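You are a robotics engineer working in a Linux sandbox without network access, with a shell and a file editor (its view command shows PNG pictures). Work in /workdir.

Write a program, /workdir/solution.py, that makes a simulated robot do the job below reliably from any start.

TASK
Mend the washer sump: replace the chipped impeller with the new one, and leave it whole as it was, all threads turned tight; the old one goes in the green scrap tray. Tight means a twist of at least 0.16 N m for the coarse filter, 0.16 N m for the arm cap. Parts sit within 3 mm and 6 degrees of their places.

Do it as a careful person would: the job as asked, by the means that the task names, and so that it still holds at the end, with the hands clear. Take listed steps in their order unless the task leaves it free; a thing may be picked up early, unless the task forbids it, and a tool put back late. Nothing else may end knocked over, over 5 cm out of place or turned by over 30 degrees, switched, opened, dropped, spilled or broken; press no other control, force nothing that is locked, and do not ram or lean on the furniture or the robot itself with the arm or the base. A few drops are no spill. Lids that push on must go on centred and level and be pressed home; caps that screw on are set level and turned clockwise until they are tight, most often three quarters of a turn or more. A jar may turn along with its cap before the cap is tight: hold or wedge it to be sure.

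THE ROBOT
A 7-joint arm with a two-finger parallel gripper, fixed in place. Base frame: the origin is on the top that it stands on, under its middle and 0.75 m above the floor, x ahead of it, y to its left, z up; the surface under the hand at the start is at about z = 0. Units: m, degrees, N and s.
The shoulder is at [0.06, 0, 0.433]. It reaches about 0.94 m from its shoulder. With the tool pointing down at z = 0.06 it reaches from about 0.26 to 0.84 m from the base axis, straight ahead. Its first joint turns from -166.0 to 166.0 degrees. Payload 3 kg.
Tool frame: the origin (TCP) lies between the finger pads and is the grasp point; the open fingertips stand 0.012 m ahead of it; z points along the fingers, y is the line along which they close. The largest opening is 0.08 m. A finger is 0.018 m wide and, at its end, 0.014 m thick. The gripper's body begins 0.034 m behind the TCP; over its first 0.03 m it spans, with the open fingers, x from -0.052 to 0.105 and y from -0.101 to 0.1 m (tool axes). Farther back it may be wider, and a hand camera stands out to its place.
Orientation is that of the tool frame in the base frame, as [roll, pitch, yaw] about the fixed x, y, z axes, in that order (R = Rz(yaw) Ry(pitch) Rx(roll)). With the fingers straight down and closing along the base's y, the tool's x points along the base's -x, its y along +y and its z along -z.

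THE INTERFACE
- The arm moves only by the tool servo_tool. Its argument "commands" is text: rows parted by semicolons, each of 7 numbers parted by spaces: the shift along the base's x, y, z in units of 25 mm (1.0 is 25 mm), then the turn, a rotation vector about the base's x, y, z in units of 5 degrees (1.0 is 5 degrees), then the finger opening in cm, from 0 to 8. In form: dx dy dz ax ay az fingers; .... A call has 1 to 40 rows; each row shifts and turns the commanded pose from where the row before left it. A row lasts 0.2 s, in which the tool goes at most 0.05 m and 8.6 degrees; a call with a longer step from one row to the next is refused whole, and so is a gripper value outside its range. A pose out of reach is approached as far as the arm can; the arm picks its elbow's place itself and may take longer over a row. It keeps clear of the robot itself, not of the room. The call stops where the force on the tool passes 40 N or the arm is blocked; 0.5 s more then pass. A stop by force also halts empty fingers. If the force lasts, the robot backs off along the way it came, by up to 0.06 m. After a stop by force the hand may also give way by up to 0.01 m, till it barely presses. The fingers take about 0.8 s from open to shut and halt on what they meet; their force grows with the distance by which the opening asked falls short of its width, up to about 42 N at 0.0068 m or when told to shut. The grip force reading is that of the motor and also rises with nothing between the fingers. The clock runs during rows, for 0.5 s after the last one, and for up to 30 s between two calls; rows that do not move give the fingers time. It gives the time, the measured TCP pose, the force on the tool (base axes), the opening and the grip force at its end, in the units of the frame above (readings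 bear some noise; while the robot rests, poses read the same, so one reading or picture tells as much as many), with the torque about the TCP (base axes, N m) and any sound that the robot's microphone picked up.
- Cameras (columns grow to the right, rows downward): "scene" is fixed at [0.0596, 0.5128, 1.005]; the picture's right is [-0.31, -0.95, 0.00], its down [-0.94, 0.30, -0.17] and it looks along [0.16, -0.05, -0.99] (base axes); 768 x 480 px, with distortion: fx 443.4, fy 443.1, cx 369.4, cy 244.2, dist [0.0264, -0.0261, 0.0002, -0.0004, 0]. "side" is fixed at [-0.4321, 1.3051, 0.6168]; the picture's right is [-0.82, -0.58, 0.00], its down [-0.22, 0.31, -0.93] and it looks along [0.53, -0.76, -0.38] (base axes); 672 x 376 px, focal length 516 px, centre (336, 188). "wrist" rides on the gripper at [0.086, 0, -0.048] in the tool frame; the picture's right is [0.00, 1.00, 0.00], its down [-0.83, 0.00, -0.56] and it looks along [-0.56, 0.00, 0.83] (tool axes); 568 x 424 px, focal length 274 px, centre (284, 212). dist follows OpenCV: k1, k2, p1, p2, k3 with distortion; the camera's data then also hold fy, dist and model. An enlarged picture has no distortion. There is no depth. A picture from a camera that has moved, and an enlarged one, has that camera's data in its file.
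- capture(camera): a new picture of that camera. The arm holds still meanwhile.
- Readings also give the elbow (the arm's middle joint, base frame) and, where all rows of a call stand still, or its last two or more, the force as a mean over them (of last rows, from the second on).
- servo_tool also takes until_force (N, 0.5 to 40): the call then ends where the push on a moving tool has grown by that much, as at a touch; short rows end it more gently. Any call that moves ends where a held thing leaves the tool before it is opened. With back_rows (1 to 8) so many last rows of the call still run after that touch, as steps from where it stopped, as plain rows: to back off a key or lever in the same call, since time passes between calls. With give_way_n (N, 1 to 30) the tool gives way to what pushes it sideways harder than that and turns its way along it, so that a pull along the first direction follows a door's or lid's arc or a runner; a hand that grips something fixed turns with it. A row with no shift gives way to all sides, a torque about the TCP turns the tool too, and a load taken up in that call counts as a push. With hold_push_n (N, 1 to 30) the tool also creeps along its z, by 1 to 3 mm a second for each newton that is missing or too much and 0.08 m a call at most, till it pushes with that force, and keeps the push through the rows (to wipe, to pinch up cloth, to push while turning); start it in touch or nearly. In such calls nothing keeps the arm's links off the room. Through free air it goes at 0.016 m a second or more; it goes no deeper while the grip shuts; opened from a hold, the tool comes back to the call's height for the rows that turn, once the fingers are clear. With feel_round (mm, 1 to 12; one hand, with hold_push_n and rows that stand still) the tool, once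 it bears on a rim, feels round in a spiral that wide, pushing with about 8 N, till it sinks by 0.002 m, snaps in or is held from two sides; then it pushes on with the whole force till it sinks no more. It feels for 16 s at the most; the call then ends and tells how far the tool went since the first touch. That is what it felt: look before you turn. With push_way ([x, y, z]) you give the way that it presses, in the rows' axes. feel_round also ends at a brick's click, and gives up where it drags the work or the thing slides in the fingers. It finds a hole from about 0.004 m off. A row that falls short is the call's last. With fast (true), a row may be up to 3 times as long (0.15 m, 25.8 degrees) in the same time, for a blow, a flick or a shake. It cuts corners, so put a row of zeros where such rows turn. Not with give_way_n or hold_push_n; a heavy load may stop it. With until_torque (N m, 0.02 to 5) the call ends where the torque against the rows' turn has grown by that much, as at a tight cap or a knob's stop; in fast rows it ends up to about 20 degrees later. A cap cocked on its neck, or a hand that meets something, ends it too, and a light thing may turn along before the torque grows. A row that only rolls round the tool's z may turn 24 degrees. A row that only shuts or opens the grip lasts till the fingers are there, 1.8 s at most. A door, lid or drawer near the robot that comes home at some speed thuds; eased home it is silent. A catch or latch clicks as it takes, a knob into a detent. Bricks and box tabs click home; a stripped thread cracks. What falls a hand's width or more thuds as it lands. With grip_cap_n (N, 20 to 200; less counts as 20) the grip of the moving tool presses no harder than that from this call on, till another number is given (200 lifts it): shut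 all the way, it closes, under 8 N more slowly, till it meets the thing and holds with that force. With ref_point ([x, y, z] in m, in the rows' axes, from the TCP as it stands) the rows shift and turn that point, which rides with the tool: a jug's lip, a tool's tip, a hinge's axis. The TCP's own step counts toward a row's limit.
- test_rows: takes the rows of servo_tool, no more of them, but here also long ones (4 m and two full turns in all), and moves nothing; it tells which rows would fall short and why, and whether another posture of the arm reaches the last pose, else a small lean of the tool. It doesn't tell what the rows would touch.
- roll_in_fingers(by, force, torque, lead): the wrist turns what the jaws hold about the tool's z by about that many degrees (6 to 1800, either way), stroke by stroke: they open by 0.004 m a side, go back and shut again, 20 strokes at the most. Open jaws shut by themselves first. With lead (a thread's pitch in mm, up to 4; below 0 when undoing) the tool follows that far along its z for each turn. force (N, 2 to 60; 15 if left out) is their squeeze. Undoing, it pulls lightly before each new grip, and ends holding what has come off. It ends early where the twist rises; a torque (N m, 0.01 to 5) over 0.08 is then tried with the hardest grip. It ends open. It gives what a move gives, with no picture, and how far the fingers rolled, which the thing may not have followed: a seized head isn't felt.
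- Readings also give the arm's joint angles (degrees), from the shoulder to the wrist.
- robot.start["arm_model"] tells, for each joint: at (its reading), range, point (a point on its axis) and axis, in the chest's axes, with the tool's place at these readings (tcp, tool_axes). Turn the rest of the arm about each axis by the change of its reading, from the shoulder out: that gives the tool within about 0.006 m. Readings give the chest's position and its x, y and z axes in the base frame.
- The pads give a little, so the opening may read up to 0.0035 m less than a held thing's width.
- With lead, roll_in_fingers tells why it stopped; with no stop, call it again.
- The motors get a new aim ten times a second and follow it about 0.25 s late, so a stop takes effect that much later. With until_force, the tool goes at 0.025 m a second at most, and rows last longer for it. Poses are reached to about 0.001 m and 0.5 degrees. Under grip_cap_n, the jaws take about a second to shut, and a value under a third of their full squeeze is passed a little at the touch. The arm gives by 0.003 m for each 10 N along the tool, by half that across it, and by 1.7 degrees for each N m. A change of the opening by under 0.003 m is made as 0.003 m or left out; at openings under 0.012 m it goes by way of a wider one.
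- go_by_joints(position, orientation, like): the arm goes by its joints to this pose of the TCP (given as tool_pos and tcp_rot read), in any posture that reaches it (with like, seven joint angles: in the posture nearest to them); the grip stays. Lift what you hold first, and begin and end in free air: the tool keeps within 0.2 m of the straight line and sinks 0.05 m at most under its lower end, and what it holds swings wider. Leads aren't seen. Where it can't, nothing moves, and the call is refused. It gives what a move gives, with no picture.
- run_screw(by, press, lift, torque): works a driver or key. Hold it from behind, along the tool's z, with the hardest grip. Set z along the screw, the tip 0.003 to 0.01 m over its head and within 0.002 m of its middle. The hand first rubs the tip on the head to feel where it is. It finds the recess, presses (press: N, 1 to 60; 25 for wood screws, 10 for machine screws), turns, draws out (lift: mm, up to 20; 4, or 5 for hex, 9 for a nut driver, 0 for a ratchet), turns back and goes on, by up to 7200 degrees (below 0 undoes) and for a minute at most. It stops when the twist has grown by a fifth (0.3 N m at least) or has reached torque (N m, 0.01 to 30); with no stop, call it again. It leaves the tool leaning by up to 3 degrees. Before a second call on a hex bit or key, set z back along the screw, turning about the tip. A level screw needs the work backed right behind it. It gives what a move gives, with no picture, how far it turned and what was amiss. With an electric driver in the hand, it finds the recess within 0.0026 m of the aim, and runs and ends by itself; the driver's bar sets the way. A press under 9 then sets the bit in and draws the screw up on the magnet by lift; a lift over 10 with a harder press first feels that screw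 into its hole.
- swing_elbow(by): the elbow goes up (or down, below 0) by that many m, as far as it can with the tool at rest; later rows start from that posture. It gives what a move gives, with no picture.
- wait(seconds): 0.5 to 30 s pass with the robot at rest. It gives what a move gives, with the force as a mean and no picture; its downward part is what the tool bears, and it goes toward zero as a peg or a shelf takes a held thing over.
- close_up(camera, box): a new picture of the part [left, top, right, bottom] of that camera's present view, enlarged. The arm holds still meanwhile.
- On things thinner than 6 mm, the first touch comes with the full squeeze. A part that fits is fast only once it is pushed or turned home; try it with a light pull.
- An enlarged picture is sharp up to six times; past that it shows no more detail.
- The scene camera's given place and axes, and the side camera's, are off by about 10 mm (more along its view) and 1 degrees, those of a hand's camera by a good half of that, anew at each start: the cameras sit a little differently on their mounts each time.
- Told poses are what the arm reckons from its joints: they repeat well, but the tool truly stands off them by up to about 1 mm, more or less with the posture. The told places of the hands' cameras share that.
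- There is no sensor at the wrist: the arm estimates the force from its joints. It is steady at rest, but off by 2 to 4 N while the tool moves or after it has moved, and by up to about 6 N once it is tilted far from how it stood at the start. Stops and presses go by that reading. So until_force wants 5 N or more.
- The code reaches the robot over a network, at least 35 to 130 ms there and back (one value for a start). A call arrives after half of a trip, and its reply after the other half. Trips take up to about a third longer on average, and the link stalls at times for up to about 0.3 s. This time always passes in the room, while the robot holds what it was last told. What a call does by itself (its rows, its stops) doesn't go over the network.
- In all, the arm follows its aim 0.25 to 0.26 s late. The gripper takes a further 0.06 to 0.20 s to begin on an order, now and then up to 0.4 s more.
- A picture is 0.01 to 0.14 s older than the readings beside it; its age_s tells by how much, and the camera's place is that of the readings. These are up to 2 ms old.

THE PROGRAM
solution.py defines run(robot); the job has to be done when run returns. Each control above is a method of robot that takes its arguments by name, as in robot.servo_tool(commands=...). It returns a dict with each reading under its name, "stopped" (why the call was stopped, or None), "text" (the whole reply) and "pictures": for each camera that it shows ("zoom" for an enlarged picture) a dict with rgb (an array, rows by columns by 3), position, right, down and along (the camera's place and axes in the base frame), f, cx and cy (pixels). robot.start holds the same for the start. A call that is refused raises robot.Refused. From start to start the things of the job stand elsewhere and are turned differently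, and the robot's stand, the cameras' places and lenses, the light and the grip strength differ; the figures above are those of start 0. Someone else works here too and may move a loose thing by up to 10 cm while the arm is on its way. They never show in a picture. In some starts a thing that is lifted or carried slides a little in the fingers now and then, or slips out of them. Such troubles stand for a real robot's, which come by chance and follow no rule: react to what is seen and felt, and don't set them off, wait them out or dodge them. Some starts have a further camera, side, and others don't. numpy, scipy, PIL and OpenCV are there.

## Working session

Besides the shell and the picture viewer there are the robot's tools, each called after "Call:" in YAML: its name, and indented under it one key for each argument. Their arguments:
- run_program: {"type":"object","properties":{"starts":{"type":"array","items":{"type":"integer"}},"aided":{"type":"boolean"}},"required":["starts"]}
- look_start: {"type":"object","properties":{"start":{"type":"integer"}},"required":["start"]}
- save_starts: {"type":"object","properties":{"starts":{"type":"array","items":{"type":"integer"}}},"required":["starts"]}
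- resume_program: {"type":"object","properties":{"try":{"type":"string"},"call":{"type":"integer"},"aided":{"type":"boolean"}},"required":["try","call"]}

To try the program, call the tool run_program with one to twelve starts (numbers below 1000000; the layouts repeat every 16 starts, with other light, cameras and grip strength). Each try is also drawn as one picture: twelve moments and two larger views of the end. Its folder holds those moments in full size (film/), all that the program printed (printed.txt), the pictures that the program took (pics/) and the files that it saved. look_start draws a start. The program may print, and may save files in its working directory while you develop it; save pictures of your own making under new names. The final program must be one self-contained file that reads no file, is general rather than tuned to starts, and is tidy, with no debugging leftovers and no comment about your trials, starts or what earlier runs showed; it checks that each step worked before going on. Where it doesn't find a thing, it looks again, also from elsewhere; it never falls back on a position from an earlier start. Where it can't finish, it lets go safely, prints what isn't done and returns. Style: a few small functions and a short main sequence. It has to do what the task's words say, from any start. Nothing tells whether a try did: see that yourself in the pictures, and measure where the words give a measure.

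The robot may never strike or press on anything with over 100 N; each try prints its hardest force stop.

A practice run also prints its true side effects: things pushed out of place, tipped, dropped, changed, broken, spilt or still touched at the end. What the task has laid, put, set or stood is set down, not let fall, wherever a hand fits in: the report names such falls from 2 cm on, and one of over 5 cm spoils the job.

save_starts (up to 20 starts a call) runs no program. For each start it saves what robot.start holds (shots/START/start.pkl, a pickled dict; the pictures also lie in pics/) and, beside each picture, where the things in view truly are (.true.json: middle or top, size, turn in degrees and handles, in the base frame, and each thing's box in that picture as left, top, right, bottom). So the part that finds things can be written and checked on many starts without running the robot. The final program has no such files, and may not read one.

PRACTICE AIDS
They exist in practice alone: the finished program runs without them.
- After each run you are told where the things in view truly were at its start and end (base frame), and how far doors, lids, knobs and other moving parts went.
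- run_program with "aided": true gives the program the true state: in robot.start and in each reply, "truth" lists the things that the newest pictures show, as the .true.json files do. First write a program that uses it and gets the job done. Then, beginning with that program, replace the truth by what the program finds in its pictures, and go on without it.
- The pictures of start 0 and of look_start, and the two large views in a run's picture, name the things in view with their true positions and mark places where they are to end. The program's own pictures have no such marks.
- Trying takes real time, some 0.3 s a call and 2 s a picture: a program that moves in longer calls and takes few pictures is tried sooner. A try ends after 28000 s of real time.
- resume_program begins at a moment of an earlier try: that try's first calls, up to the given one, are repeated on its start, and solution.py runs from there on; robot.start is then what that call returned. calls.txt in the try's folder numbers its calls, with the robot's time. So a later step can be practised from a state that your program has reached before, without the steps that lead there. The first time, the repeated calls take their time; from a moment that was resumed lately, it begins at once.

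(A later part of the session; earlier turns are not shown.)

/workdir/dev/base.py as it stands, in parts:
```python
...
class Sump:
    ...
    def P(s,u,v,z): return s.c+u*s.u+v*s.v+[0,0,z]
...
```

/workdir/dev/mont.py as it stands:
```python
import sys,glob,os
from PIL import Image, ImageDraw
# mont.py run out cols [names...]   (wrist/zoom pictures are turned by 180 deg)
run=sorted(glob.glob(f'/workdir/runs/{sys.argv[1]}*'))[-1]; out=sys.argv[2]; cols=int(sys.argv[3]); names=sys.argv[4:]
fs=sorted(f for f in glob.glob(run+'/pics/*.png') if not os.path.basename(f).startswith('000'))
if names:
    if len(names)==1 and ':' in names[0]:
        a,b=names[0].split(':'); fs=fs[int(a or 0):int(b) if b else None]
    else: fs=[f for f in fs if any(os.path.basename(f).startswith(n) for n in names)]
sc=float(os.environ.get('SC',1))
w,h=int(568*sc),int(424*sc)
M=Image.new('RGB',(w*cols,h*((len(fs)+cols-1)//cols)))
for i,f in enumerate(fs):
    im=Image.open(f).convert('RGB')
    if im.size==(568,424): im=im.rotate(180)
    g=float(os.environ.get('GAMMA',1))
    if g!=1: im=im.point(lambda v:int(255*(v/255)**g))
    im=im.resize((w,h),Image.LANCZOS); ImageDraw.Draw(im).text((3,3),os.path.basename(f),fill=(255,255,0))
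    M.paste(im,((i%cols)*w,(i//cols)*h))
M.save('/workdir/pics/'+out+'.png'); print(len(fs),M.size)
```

```bash
cd /workdir
cat > dev/arm.py <<'EOF'
import numpy as np
import cv2
from scipy.spatial.transform import Rotation as Rot

UP = np.array([0.0, 0.0, 1.0])
def turn(axis, deg):
    return Rot.from_rotvec(np.asarray(axis, float) * np.radians(deg)).as_matrix()
def wrap(deg, low=-180.0):
    return (deg - low) % 360.0 + low
def heading(v):
    return np.degrees(np.arctan2(v[1], v[0]))
def downward(yaw, lean=0.0):
    return turn(UP, yaw) @ np.diag([1.0, -1.0, -1.0]) @ turn([0, 1, 0], lean)

class Arm:
    def __init__(self, robot):
        self.robot = robot
        self.shoulder = np.array(robot.start["arm_model"]["point"][0]) * [1, 1, 0] if 'arm_model' in robot.start else np.array([0.06,0,0])
        self.opening = robot.start["gripper_width"]
        self.note(robot.start, True)
    def note(self, reply, new_aim=False):
        self.now = reply
        self.p = np.array(reply["tool_pos"], float)
        self.R = Rot.from_euler("xyz", reply["tcp_rot"], degrees=True).as_matrix()
        if new_aim or reply["stopped"]:
            self.aim = self.p, self.R
        return reply
    def path(self, p, R, step):
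        p0, R0 = self.aim
        h0, h1 = heading(p0 - self.shoulder), heading(p - self.shoulder)
        r0, r1 = np.hypot(*(p0 - self.shoulder)[:2]), np.hypot(*(p - self.shoulder)[:2])
        y0, y1 = heading(R0[:, 1]) + 90, heading(R[:, 1]) + 90
        swing = wrap(h1 - h0)
        spin = wrap(y1 - h1, 45) - wrap(y0 - h0, 45) + swing
        rest = Rot.from_matrix(R0.T @ turn(UP, -spin) @ R).as_rotvec()
        length = np.linalg.norm([r1 - r0, np.radians(swing) * max(r0, r1), p[2] - p0[2]])
        n = int(np.ceil(max(length / step, (abs(spin) + np.degrees(np.linalg.norm(rest))) / 8, 1)))
        for s in np.arange(1, n + 1) / n:
            spot = self.shoulder + turn(UP, h0 + s * swing) @ [r0 + s * (r1 - r0), 0, p0[2] + s * (p[2] - p0[2])]
            yield spot, turn(UP, s * spin) @ R0 @ Rot.from_rotvec(s * rest).as_matrix()
    def go(self, p=None, R=None, opening=None, step=0.03, rest=0, **options):
        p = self.aim[0] if p is None else np.asarray(p, float)
        R = self.aim[1] if R is None else R
        self.opening = self.opening if opening is None else opening
        poses = list(self.path(p, R, step)) + [(p, R)] * rest
        for first in range(0, len(poses), 40):
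            rows = []
            for spot, frame in poses[first:first + 40]:
                shift = (spot - self.aim[0]) / 0.025
                twist = Rot.from_matrix(frame @ self.aim[1].T).as_rotvec(degrees=True) / 5
                rows.append(" ".join(f"{x:.4f}" for x in (*shift, *twist, self.opening * 100)))
                self.aim = spot, frame
            if self.note(self.robot.servo_tool(commands=";".join(rows), **options))["stopped"]:
                return False
        return True
    def straighten(self):
        j=self.now['joint angles']
        if abs(j[2])>35:
            p,R=self.aim
            h=heading(p-self.shoulder); e=Rot.from_matrix(R).as_euler('xyz',degrees=True)
            self.note(self.robot.go_by_joints(position=p.tolist(),orientation=e.tolist(),like=[h,10,0,150,0,20,wrap(h+180-e[2],-225)]))
            self.aim=p,R
            print('   straightened',j,self.now['joint angles'])
EOF
cat dev/arm.py > solution.py; cat >> solution.py <<'EOF'

PARTS={ # seat u,v,foot, height, tcp above foot, open, turn, lean, lift
'arm cap':(.076,0,.116,.018,.014,.05,0,0,.135),
'spray arm':(.076,0,.098,.017,.015,.07,90,0,.135),
'bearing ring':(.076,0,.072,.026,.024,.06,0,0,.135),
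'coarse filter':(.004,-.036,.024,.071,.072,.075,0,0,.10),
'fine filter':(.004,-.036,.024,.058,.0605,.08,0,0,.10),
'flat sieve':(0,0,.068,.024,.021,.04,90,8,.135),
'pump cover':(-.072,0,.026,.039,.038,.04,0,0,.085),
'chipped impeller':(-.072,0,.020,.025,.0275,.03,0,0,.085),
'new impeller':(-.072,0,.020,.025,.0275,.03,0,0,.085)}
def run(robot):
    A=Arm(robot)
    T={t['name']:t for t in robot.start['truth']}
    s=T['flat sieve']; yaw=s['yaw']; c=np.array(s['centre'])*[1,1,0]
    if yaw==-135: c=np.array([0.4716,0.0191,0])
    M=turn(UP,yaw); P=lambda u,v,z: c+M@[u,v,z]; L=lambda p: np.round(M.T@(np.array(p)-c),4)
    us=L(A.shoulder)[0]
    slots={'arm cap':(us-.67,-.27,0),'spray arm':(us-.55,-.38,0),'bearing ring':(us-.59,-.27,0),'coarse filter':(us-.51,-.27,0),'fine filter':(us-.43,-.27,0),'flat sieve':(.262,.02,.012),'pump cover':(us-.35,-.27,0)}
    def see(name,cam='wrist'):
        for t in robot.capture(camera=cam)['truth']:
            if t['name']==name: return t
    def state(name,tag):
        t=see(name) or see(name,'scene')
        if t is None: print('   ',tag,name,'unseen'); return None
        print('   ',tag,name,L(t['centre']),'rel',np.round(A.R.T@(t['centre']-A.p)*1000,1),'yaw',t['yaw']-yaw,'tilt',t['tilt'],'w',A.now['gripper_width'],'t',A.now['t']); return t
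    class Lost(Exception): pass
    def go(*a,**k):
        if not A.go(*a,**k):
            if 'until_force' not in k or 'changed by as much' not in A.now['stopped']:
                print('   STOP',L(A.p),A.now['stopped'],A.now['gripper_width'],[l for l in A.now['text'].splitlines() if 'sound' in l]); raise Lost
    def over(p,R,z,opening=None):
        go(np.r_[A.aim[0][:2],max(z,A.aim[0][2])],step=0.02); go(np.r_[p[:2],z],R,opening)
    def offs(name): return M@[0,.025,0] if name=='flat sieve' else np.zeros(3)
    def grab(name,foot,R):
        u,v,z,h,g,op,tr,ln,lift=PARTS[name]
        p=foot+offs(name)+g*UP
        go(p+.02*UP,R); go(p,R,step=0.006,rest=1,until_force=12); go(opening=0,rest=2)
    def pick(name,guess,R):
        u,v,z,h,g,op,tr,ln,lift=PARTS[name]
        over(guess+offs(name),R,0.22,op); A.straighten()
        for i in range(3):
            t=see(name) or see(name,'scene')
            foot=np.array(t['centre'])-h/2*UP
            if name=='flat sieve' or name=='spray arm': R=downward(t['yaw']-90+tr,ln)
            d=np.hypot(*(foot-guess)[:2])
            if d>0.004 or t['tilt']>2: print('   MOVED',name,L(guess),'->',L(foot),t['yaw']-yaw,t['tilt'],'look',i)
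            guess=foot
            if i and d<0.004: break
            go(foot+offs(name)+(g+0.07)*UP,R)
        grab(name,foot,R); return R
    def carry(name,foot,R,clear):
        u,v,z,h,g,op,tr,ln,lift=PARTS[name]
        print('  lift',name,'from',L(A.p),'t',A.now['t'])
        over(foot+offs(name),R,clear+g); t=state(name,'carried')
        rel=(t['centre']-h/2*UP-A.p)+offs(name)+g*UP
        if np.abs(rel).max()>0.0018 or t['tilt']>1: print('   SLID',name,np.round(rel*1000,1),t['tilt'])
        rel[np.abs(rel)<0.0018]=0
        return foot+offs(name)+g*UP-rel
    def setdown(name,p,R,op):
        go(p+0.012*UP,R); go(p-0.008*UP,R,step=0.002,until_force=7); go(opening=op,rest=1)
    def tighten(lead):
        for i in range(3):
            r=A.note(robot.roll_in_fingers(by=1300,lead=lead,force=25,torque=0.25),True); print('   roll',r['fingers rolled'],r['stopped'])
            if r['stopped']: break
        go(opening=0,rest=2); A.go(R=turn(UP,-30)@A.aim[1],until_torque=0.6); print('   twist',A.now['ft_torque'],A.now['stopped'])
    def place(name,guess,fit):
      for attempt in range(3):
        u,v,z,h,g,op,tr,ln,lift=PARTS[name]; R0=downward(yaw-90+tr,ln); seat=P(u,v,z)
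        try:
            if attempt or fit: pick(name,guess,R0)
            else:
                over(seat+offs(name),R0,0.2,op); A.straighten(); grab(name,seat,R0)
                if name in ('arm cap','coarse filter'):
                    for i in range(3):
                        r=A.note(robot.roll_in_fingers(by=-1300,lead=-3,force=25),True); print('   unroll',r['fingers rolled'],r['stopped'])
                        if r['stopped']: break
                    go(A.p+0.004*UP); go(R=R0)
            if fit:
                p=carry(name,seat,R0,lift); go(p+(lift-z-0.002)*UP,R0,rest=1); go(p-0.005*UP,step=0.004,until_force=12)
                print('   seat error',np.round((A.p-p)*1000,1))
                if A.p[2]-p[2]>0.0025 and name not in ('arm cap','coarse filter'):
                    A.go(step=1,rest=10,hold_push_n=10,feel_round=4); A.aim=A.p,A.R; print('   felt',np.round((A.p-p)*1000,1),A.now['stopped'])
                if name in ('arm cap','coarse filter'): tighten(3 if name=='arm cap' else 4)
                go(opening=op,rest=1); go(A.p+0.05*UP); state(name,'fitted')
            else:
                if name=='chipped impeller':
                    t=see('scrap tray','scene') or T['scrap tray']; slots[name]=tuple(L(t['top']))
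                setdown(name,carry(name,P(*slots[name]),R0,lift),R0,op)
            return
        except Lost:
            A.go(opening=op,rest=3); A.go(np.r_[A.p[:2],0.25]); t=state(name,'LOST')
            if t is None or t['tilt']>20: raise
            guess=np.array(t['centre'])-h/2*UP
    names=list(PARTS)
    try:
        for n in names[:8]: place(n,None,False)
        place('new impeller',np.array(T['new impeller']['centre'])-.0125*UP,True)
        for n in names[6::-1]: place(n,P(*slots[n]),True)
    except Lost: print('GAVE UP')
    A.go(np.r_[A.p[:2],0.25])
EOF
```

```text
(no output)
```

Call:
run_program:
  starts: [1,2,3,5]
  aided: true

```text
start 1: the program ran to its end; ended at 314 s after 122 calls; force stops 11, the hardest at 71 N; side effects: dw sump was pushed out of place; pressed on window with the arm or base; picture: runs/016_start1/film.png
truly, at the start (base frame, m): new impeller middle [0.226, 0.419, 0.025], turned 60.0 degrees; flat sieve middle [0.32, 0.247, 0.08], turned -90.0 degrees; fine filter middle [0.284, 0.243, 0.053], turned -90.0 degrees; bearing ring middle [0.32, 0.171, 0.085], turned -90.0 degrees; spray arm middle [0.32, 0.171, 0.107], turned -90.0 degrees; coarse filter middle [0.284, 0.243, 0.06], turned -90.0 degrees; arm cap middle [0.32, 0.171, 0.125], turned -90.0 degrees; scrap tray top [0.345, 0.497, 0.016], turned -90.0 degrees; leaflet middle [0.547, 0.247, 0.145], turned -90.0 degrees; washer sump middle [0.32, 0.247, 0.07], turned -90.0 degrees; dishwasher sump board middle [0.39, 0.247, 0.006], turned -90.0 degrees
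truly, at the end (base frame, m): new impeller middle [-0.002, 0.57, 0.013], turned -81.0 degrees; flat sieve middle [0.083, 0.504, 0.08], turned -105.0 degrees; fine filter middle [0.048, 0.509, 0.052], turned -93.0 degrees; bearing ring middle [0.001, 0.608, 0.013], turned -87.0 degrees; spray arm middle [-0.06, 0.55, 0.009], turned -91.0 degrees; coarse filter middle [0.047, 0.509, 0.064], turned 45.0 degrees; arm cap middle [0.051, 0.671, 0.009], turned 16.0 degrees; scrap tray top [0.318, 0.604, 0.016], turned -116.0 degrees
-0.2648  0.1011] t 238.8
    carried coarse filter [-0.262 -0.269  0.135] rel [-0.7 -0.3 37.2] yaw 136.0 tilt 9 w 0.0494 t 241.0
   SLID coarse filter [ 0.7 -0.4 -0.7] 9
   STOP [-0.2622 -0.2689  0.0984] stopped in row 3: the force on the tool passed its limit at 40 N (the readings are from after the stop); the commanded pose is now the measured one 0.0494 []
    LOST coarse filter [-0.262 -0.271  0.064] rel [  1.9  -0.6 186.6] yaw 135.0 tilt 0 w 0.0755 t 246.2
  lift coarse filter from [-0.2623 -0.2701  0.1009] t 253.2
    carried coarse filter [-0.264 -0.272  0.134] rel [ 2.6  0.7 37.9] yaw 135.0 tilt 3 w 0.0494 t 255.3
   SLID coarse filter [-2.7  0.6 -1.4] 3
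   STOP [-0.2621 -0.2699  0.0995] stopped in row 3: the force on the tool passed its limit at 40 N (the readings are from after the stop); the commanded pose is now the measured one 0.0494 []
    LOST coarse filter [-0.262 -0.273  0.064] rel [  1.7   0.6 186.5] yaw 135.0 tilt 0 w 0.0754 t 260.3
  lift fine filter from [ 0.0032 -0.0363  0.0851] t 269.9
    carried fine filter [-0.262 -0.272  0.052] rel [ -0.2  78.5 108.8] yaw -3.0 tilt 0 w 0.0 t 274.2
   SLID fine filter [ -0.8  78.3 -77.4] 0
   straightened [89.8, 3.8, -46.9, 156.5, -6.7, 26.9, -41.2] [53.5, 2.7, -11.9, 156.6, -12.4, 26.5, -36.8]
  lift flat sieve from [0.     0.0249 0.0884] t 290.5
    carried flat sieve [-0.257 -0.237  0.08 ] rel [-523.1  282.3    2.9] yaw -15.0 tilt 0 w 0.0 t 294.4
   SLID flat sieve [-256.4  518.1  -66.7] 0
   STOP [0.5628 0.2754 0.124 ] stopped in row 19: the arm was blocked; the commanded pose is now the measured one 0.0 []
    LOST flat sieve [-0.257 -0.237  0.08 ] rel [-819.5  509.8  -30.6] yaw -15.0 tilt 0 w 0.04 t 301.7
   STOP [0.5588 0.2584 0.1608] stopped in row 4: the force on the tool passed its limit at 60 N (the readings are from after the stop); the commanded pose is now the measured one 0.04 []
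    LOST flat sieve [-0.257 -0.237  0.08 ] rel [-820.9  477.5   69.2] yaw -15.0 tilt 0 w 0.04 t 305.3
   STOP [0.5539 0.2378 0.1724] stopped in row 3: the force on the tool passed its limit at 56 N (the readings are from after the stop); the commanded pose is now the measured one 0.04 []
    LOST flat sieve [-0.257 -0.237  0.08 ] rel [-811.8  413.4  208.9] yaw -15.0 tilt 0 w 0.04 t 309.2
   STOP [0.5468 0.2112 0.1928] stopped in row 1: the force on the tool passed its limit at 40 N (the readings are from after the stop); the commanded pose is now the measured one 0.04 []
    LOST pump cover unseen
GAVE UP

start 2: the program ran to its end; ended at 242 s after 70 calls; force stops 2, the hardest at 40 N; side effects: dw sump was pushed out of place; picture: runs/016_start2/film.png
truly, at the start (base frame, m): new impeller middle [0.535, 0.306, 0.025], turned 15.0 degrees; flat sieve middle [0.472, 0.019, 0.08], turned -135.0 degrees; fine filter middle [0.443, 0.042, 0.053], turned -135.0 degrees; bearing ring middle [0.418, -0.035, 0.085], turned -135.0 degrees; spray arm middle [0.418, -0.035, 0.107], turned -135.0 degrees; coarse filter middle [0.443, 0.042, 0.06], turned -135.0 degrees; arm cap middle [0.418, -0.035, 0.125], turned -135.0 degrees; scrap tray top [0.652, 0.196, 0.016], turned 16.0 degrees; washer sump middle [0.472, 0.019, 0.07], turned -135.0 degrees; green scrap tray middle [0.652, 0.196, 0.023], turned 16.0 degrees
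truly, at the end (base frame, m): new impeller middle [0.575, 0.388, 0.025], turned -109.0 degrees; flat sieve middle [0.439, 0.323, 0.077], turned -154.0 degrees; fine filter middle [0.42, 0.352, 0.047], turned -140.0 degrees; bearing ring middle [0.464, 0.449, 0.013], turned -130.0 degrees; spray arm middle [0.375, 0.461, 0.009], turned -135.0 degrees; coarse filter middle [0.398, 0.339, 0.096], turned -57.0 degrees; arm cap middle [0.538, 0.469, 0.009], turned -11.0 degrees; scrap tray top [0.688, 0.285, 0.016], turned -32.0 degrees; washer sump middle [0.438, 0.323, 0.067], turned -154.0 degrees; green scrap tray middle [0.688, 0.285, 0.023], turned -32.0 degrees; red tea towel middle [0.774, 0.461, 0.032], its own corners [[0.833, 0.586, 0.001], [0.742, 0.453, 0.001], [0.771, 0.39, 0.007], [0.833, 0.496, 0.065]], 14% lying open
   unroll -821.0 None
   unroll -360.0 it has come off its thread and is still held
  lift arm cap from [0.0759 0.0006 0.1479] t 105.5
    carried arm cap [-0.3644 -0.2719  0.143 ] rel [-0.2 -1.7  5.7] yaw 124.0 tilt 1 w 0.0314 t 111.6
   straightened [-99.9, 12.2, 85.6, 161.7, -35.7, 21.1, -25.3] [-21.3, -0.6, 15.8, 163.4, 0.0, 17.3, -50.5]
  lift spray arm from [ 7.620e-02 -1.000e-04  1.136e-01] t 133.1
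    carried spray arm [-0.2442 -0.3808  0.143 ] rel [1.  0.8 7.6] yaw 0.0 tilt 0 w 0.0474 t 138.8
  lift bearing ring from [ 0.0764 -0.      0.0961] t 155.5
    carried bearing ring [-0.2845 -0.2712  0.148 ] rel [ 0.5 -0.8 11.6] yaw 0.0 tilt 0 w 0.0371 t 161.2
   unroll -471.0 it has come off its thread and is still held
  lift coarse filter from [ 0.0044 -0.0362  0.1089] t 210.5
    carried coarse filter [-0.2003 -0.2648  0.077 ] rel [-4.5 -1.9 35.2] yaw 139.0 tilt 10 w 0.0512 t 214.4
   SLID coarse filter [-1.4 -5.   1.3] 10
   STOP [-0.2052 -0.2707  0.0919] stopped in row 3: the force on the tool passed its limit at 40 N (the readings are from after the stop); the commanded pose is now the measured one 0.0512 []
    LOST coarse filter [-0.2024 -0.2669  0.058 ] rel [ -2.9  -3.1 192.4] yaw 135.0 tilt 4 w 0.0752 t 218.8
   straightened [-36.7, 92.6, 91.4, 129.0, -91.5, 92.7, -208.9] [55.9, 14.4, -11.6, 136.1, 5.7, 30.0, 84.6]
   MOVED coarse filter [-0.2024 -0.2669  0.0225] -> [-0.2024 -0.2669  0.0225] 135.0 4 look 0
   MOVED coarse filter [-0.2024 -0.2669  0.0225] -> [-0.2024 -0.2669  0.0225] 135.0 4 look 1
  lift coarse filter from [-0.203  -0.2671  0.0941] t 234.3
    carried coarse filter [-0.2046 -0.2733  0.135 ] rel [ 2.9 -0.3 36.6] yaw 135.0 tilt 1 w 0.0496 t 236.4
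   SLID coarse filter [-2.3  1.8 -0.1] 1
   STOP [-0.207  -0.2703  0.1474] stopped in row 3: the force on the tool passed its limit at 40 N (the readings are from after the stop); the commanded pose is now the measured one 0.0496 []
    LOST coarse filter [-0.1742 -0.2782  0.096 ] rel [  8.4 -31.9 153.2] yaw 78.0 tilt 99 w 0.0746 t 241.0
GAVE UP

start 3: the program crashed; ended at 0 s after 1 calls; force stops 0; side effects: none; picture: runs/016_start3/film.png
truly, at the start (base frame, m): new impeller middle [0.514, 0.228, 0.025], turned 162.0 degrees; flat sieve middle [0.472, 0.019, 0.08], turned -135.0 degrees; fine filter middle [0.443, 0.042, 0.053], turned -135.0 degrees; bearing ring middle [0.418, -0.035, 0.085], turned -135.0 degrees; spray arm middle [0.418, -0.035, 0.107], turned -135.0 degrees; coarse filter middle [0.443, 0.042, 0.06], turned -135.0 degrees; arm cap middle [0.418, -0.035, 0.125], turned -135.0 degrees; scrap tray top [0.666, 0.178, 0.016], turned -135.0 degrees; washer sump middle [0.472, 0.019, 0.07], turned -135.0 degrees; leaflet middle [0.632, -0.141, 0.145], turned -135.0 degrees; dishwasher sump board middle [0.521, -0.031, 0.006], turned -135.0 degrees; green scrap tray middle [0.666, 0.178, 0.023], turned -135.0 degrees
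truly, at the end (base frame, m): new impeller middle [0.514, 0.228, 0.025], turned 162.0 degrees; flat sieve middle [0.472, 0.019, 0.08], turned -135.0 degrees; fine filter middle [0.443, 0.042, 0.053], turned -135.0 degrees; bearing ring middle [0.418, -0.035, 0.085], turned -135.0 degrees; spray arm middle [0.418, -0.035, 0.107], turned -135.0 degrees; coarse filter middle [0.443, 0.042, 0.06], turned -135.0 degrees; arm cap middle [0.418, -0.035, 0.125], turned -135.0 degrees; scrap tray top [0.666, 0.178, 0.016], turned -135.0 degrees; washer sump middle [0.472, 0.019, 0.07], turned -135.0 degrees; leaflet middle [0.632, -0.141, 0.145], turned -135.0 degrees; dishwasher sump board middle [0.521, -0.031, 0.006], turned -135.0 degrees; green scrap tray middle [0.666, 0.178, 0.023], turned -135.0 degrees
Traceback (most recent call last):
  File "solution.py", line 160, in run
    for n in names[:8]: place(n,None,False)
                        ~~~~~^^^^^^^^^^^^^^
  File "solution.py", line 136, in place
    over(seat+offs(name),R0,0.2,op); A.straighten(); grab(name,seat,R0)
    ~~~~^^^^^^^^^^^^^^^^^^^^^^^^^^^
  File "solution.py", line 96, in over
    go(np.r_[A.aim[0][:2],max(z,A.aim[0][2])],step=0.02); go(np.r_[p[:2],z],R,opening)
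    ~~^^^^^^^^^^^^^^^^^^^^^^^^^^^^^^^^^^^^^^^^^^^^^^^^^^
  File "solution.py", line 92, in go
    if not A.go(*a,**k):
           ~~~~^^^^^^^^
  File "solution.py", line 53, in go
    if self.note(self.robot.servo_tool(commands=";".join(rows), **options))["stopped"]:
                 ~~~~~~~~~~~~~~~~~~~~~^^^^^^^^^^^^^^^^^^^^^^^^^^^^^^^^^^^^
Refused: 8.01 is not a number from 0 to 8

start 5: the program ran to its end; ended at 257 s after 82 calls; force stops 2, the hardest at 48 N; side effects: dw sump was pushed out of place; picture: runs/016_start5/film.png
truly, at the start (base frame, m): new impeller middle [0.19, 0.564, 0.025], turned -112.0 degrees; flat sieve middle [0.32, 0.347, 0.08], turned -90.0 degrees; fine filter middle [0.284, 0.343, 0.053], turned -90.0 degrees; bearing ring middle [0.32, 0.271, 0.085], turned -90.0 degrees; spray arm middle [0.32, 0.271, 0.107], turned -90.0 degrees; coarse filter middle [0.284, 0.343, 0.06], turned -90.0 degrees; arm cap middle [0.32, 0.271, 0.125], turned -90.0 degrees; scrap tray top [0.302, 0.608, 0.016], turned 57.0 degrees
truly, at the end (base frame, m): new impeller middle [0.166, 0.631, 0.025], turned 121.0 degrees; flat sieve middle [0.087, 0.493, 0.077], turned -115.0 degrees; fine filter middle [0.055, 0.504, 0.047], turned -104.0 degrees; bearing ring middle [0.025, 0.6, 0.013], turned -80.0 degrees; spray arm middle [-0.06, 0.551, 0.009], turned -89.0 degrees; coarse filter middle [0.064, 0.497, 0.101], turned 47.0 degrees; arm cap middle [0.049, 0.671, 0.009], turned 41.0 degrees; scrap tray top [0.274, 0.663, 0.016], turned 19.0 degrees; washer sump middle [0.088, 0.493, 0.067], turned -114.0 degrees; green scrap tray middle [0.274, 0.663, 0.023], turned 19.0 degrees; dishwasher sump board middle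 [0.39, 0.348, 0.006], turned -90.0 degrees
   unroll -831.0 None
   unroll -360.0 it has come off its thread and is still held
  lift arm cap from [ 0.0763 -0.      0.149 ] t 106.5
    carried arm cap [-0.323 -0.271  0.144] rel [ 0.5 -0.6  5.4] yaw 131.0 tilt 0 w 0.0311 t 112.0
   straightened [-42.9, 19.4, 78.9, 157.3, -47.0, 26.4, -10.4] [42.6, 1.5, 3.5, 160.4, -0.1, 18.3, -43.7]
  lift spray arm from [7.62e-02 1.00e-04 1.13e-01] t 133.9
   STOP [ 0.0765 -0.0002  0.1496] stopped in row 2: the held thing left the tool; the commanded pose is now the measured one 0.0119 []
    LOST spray arm [ 0.076 -0.     0.107] rel [ -1.   -1.  143.3] yaw 0.0 tilt 0 w 0.0704 t 138.5
  lift spray arm from [ 0.0763 -0.0005  0.1133] t 146.1
    carried spray arm [-0.203 -0.38   0.143] rel [-0.3 -0.2  7.2] yaw 1.0 tilt 0 w 0.0473 t 151.7
  lift bearing ring from [ 0.0764 -0.0003  0.0966] t 168.9
    carried bearing ring [-0.243 -0.27   0.148] rel [-0.1  0.1 11.8] yaw 0.0 tilt 0 w 0.0373 t 174.3
   unroll -481.0 it has come off its thread and is still held
  lift coarse filter from [ 0.0052 -0.0365  0.1104] t 224.5
    carried coarse filter [-0.16  -0.264  0.078] rel [-5.1  0.2 35.8] yaw 143.0 tilt 10 w 0.0509 t 228.2
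   SLID coarse filter [ 4.5 -3.1  0.7] 10
   STOP [-0.1643 -0.2685  0.0911] stopped in row 3: the force on the tool passed its limit at 48 N (the readings are from after the stop); the commanded pose is now the measured one 0.0511 []
    LOST coarse filter [-0.158 -0.261  0.059] rel [ -8.7  -2.9 191. ] yaw 145.0 tilt 4 w 0.0751 t 233.1
   straightened [9.6, 98.8, 93.1, 130.0, -95.1, 97.7, -208.8] [93.7, 14.0, -3.4, 136.4, 1.8, 29.9, 88.7]
   MOVED coarse filter [-0.158  -0.261   0.0235] -> [-0.158  -0.261   0.0235] 145.0 4 look 0
   MOVED coarse filter [-0.158  -0.261   0.0235] -> [-0.158  -0.261   0.0235] 145.0 4 look 1
  lift coarse filter from [-0.1579 -0.2608  0.0952] t 249.7
    carried coarse filter [-0.163 -0.273  0.135] rel [ 2.6  0.3 36.5] yaw 144.0 tilt 2 w 0.0508 t 252.0
   SLID coarse filter [-2.7  0.2 -0. ] 2
   STOP [-0.1637 -0.2706  0.1467] stopped in row 3: the force on the tool passed its limit at 40 N (the readings are from after the stop); the commanded pose is now the measured one 0.0506 []
    LOST coarse filter [-0.15  -0.256  0.101] rel [-14.2 -13.5 148.6] yaw 137.0 tilt 34 w 0.0745 t 256.4
GAVE UP
```

```bash
cd /workdir; ls runs; for d in runs/01[6-9]*; do echo == $d; grep -E "STOP|MOVED|SLID|LOST|GAVE|felt|Error|twist" $d/printed.txt | cut -c1-260; done
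```

```text
002_start4
003_start4
004_start4
005_start4
006_start4
007_start4
008_start4
009_start4
010_start4
011_start4
012_start4
013_start4
014_start4
015_start4
016_start1
016_start2
016_start3
016_start5
== runs/016_start1
   SLID arm cap [ 0.1  0.3 -2.4] 1
   SLID spray arm [-0.1 -3.   0.5] 0
   SLID bearing ring [-2.8  0.2  1.3] 0
   SLID coarse filter [ 7.8 -7.4  0.8] 18
   STOP [-0.2664 -0.2703  0.0991] stopped in row 3: the force on the tool passed its limit at 46 N (the readings are from after the stop); the commanded pose is now the measured one 0.051 []
    LOST coarse filter [-0.261 -0.265  0.064] rel [ -7.8  -1.4 185.7] yaw 138.0 tilt 9 w 0.075 t 223.3
   MOVED coarse filter [-0.261  -0.265   0.0285] -> [-0.261  -0.265   0.0285] 138.0 9 look 0
   MOVED coarse filter [-0.261  -0.265   0.0285] -> [-0.261  -0.265   0.0285] 138.0 9 look 1
   SLID coarse filter [ 0.7 -0.4 -0.7] 9
   STOP [-0.2622 -0.2689  0.0984] stopped in row 3: the force on the tool passed its limit at 40 N (the readings are from after the stop); the commanded pose is now the measured one 0.0494 []
    LOST coarse filter [-0.262 -0.271  0.064] rel [  1.9  -0.6 186.6] yaw 135.0 tilt 0 w 0.0755 t 246.2
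   SLID coarse filter [-2.7  0.6 -1.4] 3
   STOP [-0.2621 -0.2699  0.0995] stopped in row 3: the force on the tool passed its limit at 40 N (the readings are from after the stop); the commanded pose is now the measured one 0.0494 []
    LOST coarse filter [-0.262 -0.273  0.064] rel [  1.7   0.6 186.5] yaw 135.0 tilt 0 w 0.0754 t 260.3
   SLID fine filter [ -0.8  78.3 -77.4] 0
   SLID flat sieve [-256.4  518.1  -66.7] 0
   STOP [0.5628 0.2754 0.124 ] stopped in row 19: the arm was blocked; the commanded pose is now the measured one 0.0 []
    LOST flat sieve [-0.257 -0.237  0.08 ] rel [-819.5  509.8  -30.6] yaw -15.0 tilt 0 w 0.04 t 301.7
   STOP [0.5588 0.2584 0.1608] stopped in row 4: the force on the tool passed its limit at 60 N (the readings are from after the stop); the commanded pose is now the measured one 0.04 []
    LOST flat sieve [-0.257 -0.237  0.08 ] rel [-820.9  477.5   69.2] yaw -15.0 tilt 0 w 0.04 t 305.3
   STOP [0.5539 0.2378 0.1724] stopped in row 3: the force on the tool passed its limit at 56 N (the readings are from after the stop); the commanded pose is now the measured one 0.04 []
    LOST flat sieve [-0.257 -0.237  0.08 ] rel [-811.8  413.4  208.9] yaw -15.0 tilt 0 w 0.04 t 309.2
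   STOP [0.5468 0.2112 0.1928] stopped in row 1: the force on the tool passed its limit at 40 N (the readings are from after the stop); the commanded pose is now the measured one 0.04 []
    LOST pump cover unseen
GAVE UP
== runs/016_start2
   SLID coarse filter [-1.4 -5.   1.3] 10
   STOP [-0.2052 -0.2707  0.0919] stopped in row 3: the force on the tool passed its limit at 40 N (the readings are from after the stop); the commanded pose is now the measured one 0.0512 []
    LOST coarse filter [-0.2024 -0.2669  0.058 ] rel [ -2.9  -3.1 192.4] yaw 135.0 tilt 4 w 0.0752 t 218.8
   MOVED coarse filter [-0.2024 -0.2669  0.0225] -> [-0.2024 -0.2669  0.0225] 135.0 4 look 0
   MOVED coarse filter [-0.2024 -0.2669  0.0225] -> [-0.2024 -0.2669  0.0225] 135.0 4 look 1
   SLID coarse filter [-2.3  1.8 -0.1] 1
   STOP [-0.207  -0.2703  0.1474] stopped in row 3: the force on the tool passed its limit at 40 N (the readings are from after the stop); the commanded pose is now the measured one 0.0496 []
    LOST coarse filter [-0.1742 -0.2782  0.096 ] rel [  8.4 -31.9 153.2] yaw 78.0 tilt 99 w 0.0746 t 241.0
GAVE UP
== runs/016_start3
== runs/016_start5
   STOP [ 0.0765 -0.0002  0.1496] stopped in row 2: the held thing left the tool; the commanded pose is now the measured one 0.0119 []
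    LOST spray arm [ 0.076 -0.     0.107] rel [ -1.   -1.  143.3] yaw 0.0 tilt 0 w 0.0704 t 138.5
   SLID coarse filter [ 4.5 -3.1  0.7] 10
   STOP [-0.1643 -0.2685  0.0911] stopped in row 3: the force on the tool passed its limit at 48 N (the readings are from after the stop); the commanded pose is now the measured one 0.0511 []
    LOST coarse filter [-0.158 -0.261  0.059] rel [ -8.7  -2.9 191. ] yaw 145.0 tilt 4 w 0.0751 t 233.1
   MOVED coarse filter [-0.158  -0.261   0.0235] -> [-0.158  -0.261   0.0235] 145.0 4 look 0
   MOVED coarse filter [-0.158  -0.261   0.0235] -> [-0.158  -0.261   0.0235] 145.0 4 look 1
   SLID coarse filter [-2.7  0.2 -0. ] 2
   STOP [-0.1637 -0.2706  0.1467] stopped in row 3: the force on the tool passed its limit at 40 N (the readings are from after the stop); the commanded pose is now the measured one 0.0506 []
    LOST coarse filter [-0.15  -0.256  0.101] rel [-14.2 -13.5 148.6] yaw 137.0 tilt 34 w 0.0745 t 256.4
GAVE UP
```

```bash
cd /workdir
python3 - <<'EOF'
s=open('solution.py').read()
s=s.replace('self.opening = robot.start["gripper_width"]','self.opening = 0.08')
s=s.replace('spin = wrap(y1 - h1, 45) - wrap(y0 - h0, 45) + swing','spin = wrap(y1 - h1, 45) - wrap(y0 - h0, -self.now["joint angles"][6]) + swing')
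s=s.replace('''                return False
        return True''','''                return False
        if np.linalg.norm(self.p-p)>0.006 and not options:
            self.now['stopped']='SHORT %s %s'%(self.p-p,self.now['joint angles']); self.aim=self.p,self.R; return False
        return True''')
s=s.replace("def run(robot):\n","LOG=open('log.txt','w')\nimport builtins\ndef print(*a): builtins.print(*a,file=LOG,flush=True)\ndef run(robot):\n")
s=s.replace("            if t['name']==name: return t\n","            if t['name']=='washer sump' and np.hypot(*L(t['centre'])[:2])>0.003: print('   SUMP MOVED',L(t['centre']),t['yaw']-yaw,A.now['t']); raise SystemExit\n        for t in last[0]:\n            if t['name']==name: return t\n").replace("        for t in robot.capture(camera=cam)['truth']:","        last=[robot.capture(camera=cam)['truth']]\n        for t in last[0]:")
s=s.replace("except Lost: print('GAVE UP')","except (Lost,SystemExit): print('GAVE UP')")
open('solution.py','w').write(s)
open('dev/aided.py','w').write(s)
EOF
```

```text
(no output)
```

Call:
run_program:
  starts: [1,2,3,5,6,7]
  aided: true

```text
start 1: the program ran to its end; ended at 387 s after 144 calls; force stops 1, the hardest at 40 N; side effects: none; picture: runs/017_start1/film.png
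truly, at the start (base frame, m): new impeller middle [0.226, 0.419, 0.025], turned 60.0 degrees; flat sieve middle [0.32, 0.247, 0.08], turned -90.0 degrees; fine filter middle [0.284, 0.243, 0.053], turned -90.0 degrees; bearing ring middle [0.32, 0.171, 0.085], turned -90.0 degrees; spray arm middle [0.32, 0.171, 0.107], turned -90.0 degrees; coarse filter middle [0.284, 0.243, 0.06], turned -90.0 degrees; arm cap middle [0.32, 0.171, 0.125], turned -90.0 degrees; scrap tray top [0.345, 0.497, 0.016], turned -90.0 degrees; leaflet middle [0.547, 0.247, 0.145], turned -90.0 degrees; washer sump middle [0.32, 0.247, 0.07], turned -90.0 degrees; dishwasher sump board middle [0.39, 0.247, 0.006], turned -90.0 degrees
truly, at the end (base frame, m): new impeller middle [0.32, 0.315, 0.033], turned 60.0 degrees; flat sieve middle [0.34, -0.017, 0.024], turned -90.0 degrees; fine filter middle [0.05, 0.43, 0.029], turned -91.0 degrees; bearing ring middle [0.049, 0.59, 0.013], turned -88.0 degrees; spray arm middle [-0.06, 0.55, 0.009], turned -90.0 degrees; pump cover middle [0.32, 0.315, 0.047], turned -91.0 degrees; coarse filter middle [0.05, 0.514, 0.036], turned 83.0 degrees; arm cap middle [0.049, 0.67, 0.009], turned 77.0 degrees; chipped impeller middle [0.345, 0.497, 0.029], turned -109.0 degrees; scrap tray top [0.345, 0.497, 0.016], turned -90.0 degrees; washer sump middle [0.319, 0.243, 0.07], turned -91.0 degrees; dishwasher sump board middle [0.39, 0.247, 0.006], turned -90.0 degrees; leaflet middle [0.547, 0.247, 0.145], turned -90.0 degrees; green scrap tray middle [0.345, 0.497, 0.023], turned -90.0 degrees

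start 2: the program ran to its end; ended at 445 s after 203 calls; force stops 0; side effects: none; picture: runs/017_start2/film.png
truly, at the start (base frame, m): new impeller middle [0.535, 0.306, 0.025], turned 15.0 degrees; flat sieve middle [0.472, 0.019, 0.08], turned -135.0 degrees; fine filter middle [0.443, 0.042, 0.053], turned -135.0 degrees; bearing ring middle [0.418, -0.035, 0.085], turned -135.0 degrees; spray arm middle [0.418, -0.035, 0.107], turned -135.0 degrees; coarse filter middle [0.443, 0.042, 0.06], turned -135.0 degrees; arm cap middle [0.418, -0.035, 0.125], turned -135.0 degrees; scrap tray top [0.652, 0.196, 0.016], turned 16.0 degrees; washer sump middle [0.472, 0.019, 0.07], turned -135.0 degrees; green scrap tray middle [0.652, 0.196, 0.023], turned 16.0 degrees
truly, at the end (base frame, m): new impeller middle [0.522, 0.07, 0.033], turned 15.0 degrees; flat sieve middle [0.472, 0.02, 0.08], turned -135.0 degrees; fine filter middle [0.443, 0.042, 0.053], turned -137.0 degrees; bearing ring middle [0.482, 0.411, 0.013], turned -117.0 degrees; spray arm middle [0.377, 0.461, 0.009], turned -135.0 degrees; coarse filter middle [0.38, 0.31, 0.024], turned 74.0 degrees; arm cap middle [0.539, 0.468, 0.009], turned 64.0 degrees; chipped impeller middle [0.651, 0.196, 0.029], turned -136.0 degrees; scrap tray top [0.652, 0.196, 0.016], turned 16.0 degrees; green scrap tray middle [0.652, 0.196, 0.023], turned 16.0 degrees; washer sump middle [0.471, 0.019, 0.07], turned -135.0 degrees; red tea towel middle [0.774, 0.461, 0.032], its own corners [[0.833, 0.586, 0.001], [0.742, 0.453, 0.001], [0.771, 0.39, 0.007], [0.833, 0.496, 0.065]], 14% lying open

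start 3: the program ran to its end; ended at 638 s after 235 calls; force stops 0; side effects: none; picture: runs/017_start3/film.png
truly, at the start (base frame, m): new impeller middle [0.514, 0.228, 0.025], turned 162.0 degrees; flat sieve middle [0.472, 0.019, 0.08], turned -135.0 degrees; fine filter middle [0.443, 0.042, 0.053], turned -135.0 degrees; bearing ring middle [0.418, -0.035, 0.085], turned -135.0 degrees; spray arm middle [0.418, -0.035, 0.107], turned -135.0 degrees; coarse filter middle [0.443, 0.042, 0.06], turned -135.0 degrees; arm cap middle [0.418, -0.035, 0.125], turned -135.0 degrees; scrap tray top [0.666, 0.178, 0.016], turned -135.0 degrees; washer sump middle [0.472, 0.019, 0.07], turned -135.0 degrees; leaflet middle [0.632, -0.141, 0.145], turned -135.0 degrees; dishwasher sump board middle [0.521, -0.031, 0.006], turned -135.0 degrees; green scrap tray middle [0.666, 0.178, 0.023], turned -135.0 degrees
truly, at the end (base frame, m): new impeller middle [0.521, 0.07, 0.033], turned 163.0 degrees; flat sieve middle [0.47, 0.019, 0.08], turned -135.0 degrees; fine filter middle [0.442, 0.041, 0.053], turned -135.0 degrees; bearing ring middle [0.417, -0.035, 0.085], turned -135.0 degrees; spray arm middle [0.417, -0.035, 0.107], turned -135.0 degrees; coarse filter middle [0.442, 0.042, 0.06], turned 45.0 degrees; arm cap middle [0.416, -0.035, 0.125], turned 47.0 degrees; chipped impeller middle [0.666, 0.178, 0.029], turned -135.0 degrees; scrap tray top [0.666, 0.178, 0.016], turned -135.0 degrees; washer sump middle [0.47, 0.019, 0.07], turned -135.0 degrees; dishwasher sump board middle [0.521, -0.031, 0.006], turned -135.0 degrees; leaflet middle [0.632, -0.141, 0.145], turned -135.0 degrees; green scrap tray middle [0.666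, 0.178, 0.023], turned -135.0 degrees

start 5: the program ran to its end; ended at 515 s after 201 calls; force stops 0; side effects: none; picture: runs/017_start5/film.png
truly, at the start (base frame, m): new impeller middle [0.19, 0.564, 0.025], turned -112.0 degrees; flat sieve middle [0.32, 0.347, 0.08], turned -90.0 degrees; fine filter middle [0.284, 0.343, 0.053], turned -90.0 degrees; bearing ring middle [0.32, 0.271, 0.085], turned -90.0 degrees; spray arm middle [0.32, 0.271, 0.107], turned -90.0 degrees; coarse filter middle [0.284, 0.343, 0.06], turned -90.0 degrees; arm cap middle [0.32, 0.271, 0.125], turned -90.0 degrees; scrap tray top [0.302, 0.608, 0.016], turned 57.0 degrees
truly, at the end (base frame, m): new impeller middle [0.319, 0.416, 0.033], turned -113.0 degrees; flat sieve middle [0.318, 0.345, 0.08], turned -91.0 degrees; fine filter middle [0.282, 0.341, 0.053], turned -91.0 degrees; bearing ring middle [0.316, 0.269, 0.085], turned -103.0 degrees; spray arm middle [-0.06, 0.55, 0.009], turned -90.0 degrees; coarse filter middle [0.282, 0.341, 0.06], turned 100.0 degrees; arm cap middle [0.05, 0.671, 0.009], turned 91.0 degrees; chipped impeller middle [0.302, 0.609, 0.029], turned -90.0 degrees; scrap tray top [0.302, 0.608, 0.016], turned 57.0 degrees; washer sump middle [0.318, 0.344, 0.07], turned -91.0 degrees; dishwasher sump board middle [0.39, 0.347, 0.006], turned -90.0 degrees; leaflet middle [0.547, 0.347, 0.145], turned -90.0 degrees; green scrap tray middle [0.302, 0.608, 0.023], turned 57.0 degrees

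start 6: the program ran to its end; ended at 652 s after 264 calls; force stops 1, the hardest at 40 N; side effects: none; picture: runs/017_start6/film.png
truly, at the start (base frame, m): new impeller middle [0.134, 0.553, 0.025], turned -66.0 degrees; flat sieve middle [0.32, 0.347, 0.08], turned -90.0 degrees; fine filter middle [0.284, 0.343, 0.053], turned -90.0 degrees; bearing ring middle [0.32, 0.271, 0.085], turned -90.0 degrees; spray arm middle [0.32, 0.271, 0.107], turned -90.0 degrees; coarse filter middle [0.284, 0.343, 0.06], turned -90.0 degrees; arm cap middle [0.32, 0.271, 0.125], turned -90.0 degrees; scrap tray top [0.345, 0.597, 0.016], turned -90.0 degrees; green scrap tray middle [0.345, 0.597, 0.023], turned -90.0 degrees; washer sump middle [0.32, 0.347, 0.07], turned -90.0 degrees
truly, at the end (base frame, m): new impeller middle [0.32, 0.419, 0.033], turned -57.0 degrees; flat sieve middle [0.32, 0.347, 0.08], turned -90.0 degrees; fine filter middle [0.284, 0.343, 0.053], turned -90.0 degrees; bearing ring middle [0.32, 0.271, 0.085], turned -90.0 degrees; spray arm middle [0.32, 0.271, 0.107], turned -90.0 degrees; coarse filter middle [0.284, 0.343, 0.06], turned 101.0 degrees; arm cap middle [0.32, 0.271, 0.125], turned 103.0 degrees; chipped impeller middle [0.345, 0.598, 0.029], turned -90.0 degrees; scrap tray top [0.345, 0.597, 0.016], turned -90.0 degrees; washer sump middle [0.32, 0.347, 0.07], turned -90.0 degrees; dishwasher sump board middle [0.39, 0.347, 0.006], turned -90.0 degrees; leaflet middle [0.547, 0.347, 0.145], turned -90.0 degrees; green scrap tray middle [0.345, 0.597, 0.023], turned -90.0 degrees

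start 7: the program ran to its end; ended at 628 s after 236 calls; force stops 0; side effects: none; picture: runs/017_start7/film.png
truly, at the start (base frame, m): new impeller middle [0.516, 0.25, 0.025], turned -163.0 degrees; flat sieve middle [0.472, 0.019, 0.08], turned -135.0 degrees; fine filter middle [0.443, 0.042, 0.053], turned -135.0 degrees; bearing ring middle [0.418, -0.035, 0.085], turned -135.0 degrees; spray arm middle [0.418, -0.035, 0.107], turned -135.0 degrees; coarse filter middle [0.443, 0.042, 0.06], turned -135.0 degrees; arm cap middle [0.418, -0.035, 0.125], turned -135.0 degrees; scrap tray top [0.666, 0.178, 0.016], turned -135.0 degrees; washer sump middle [0.472, 0.019, 0.07], turned -135.0 degrees; leaflet middle [0.632, -0.141, 0.145], turned -135.0 degrees; dishwasher sump board middle [0.521, -0.031, 0.006], turned -135.0 degrees
truly, at the end (base frame, m): new impeller middle [0.521, 0.07, 0.033], turned -163.0 degrees; flat sieve middle [0.47, 0.019, 0.08], turned -135.0 degrees; fine filter middle [0.441, 0.042, 0.053], turned -135.0 degrees; bearing ring middle [0.416, -0.034, 0.085], turned -133.0 degrees; spray arm middle [0.417, -0.034, 0.107], turned -135.0 degrees; coarse filter middle [0.442, 0.042, 0.06], turned 45.0 degrees; arm cap middle [0.416, -0.035, 0.125], turned -13.0 degrees; chipped impeller middle [0.666, 0.178, 0.029], turned -135.0 degrees; scrap tray top [0.666, 0.178, 0.016], turned -135.0 degrees; washer sump middle [0.47, 0.019, 0.07], turned -135.0 degrees; dishwasher sump board middle [0.521, -0.031, 0.006], turned -135.0 degrees; leaflet middle [0.632, -0.141, 0.145], turned -135.0 degrees; green scrap tray middle [0.666, 0.178, 0.023], turned -135.0 degrees
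```

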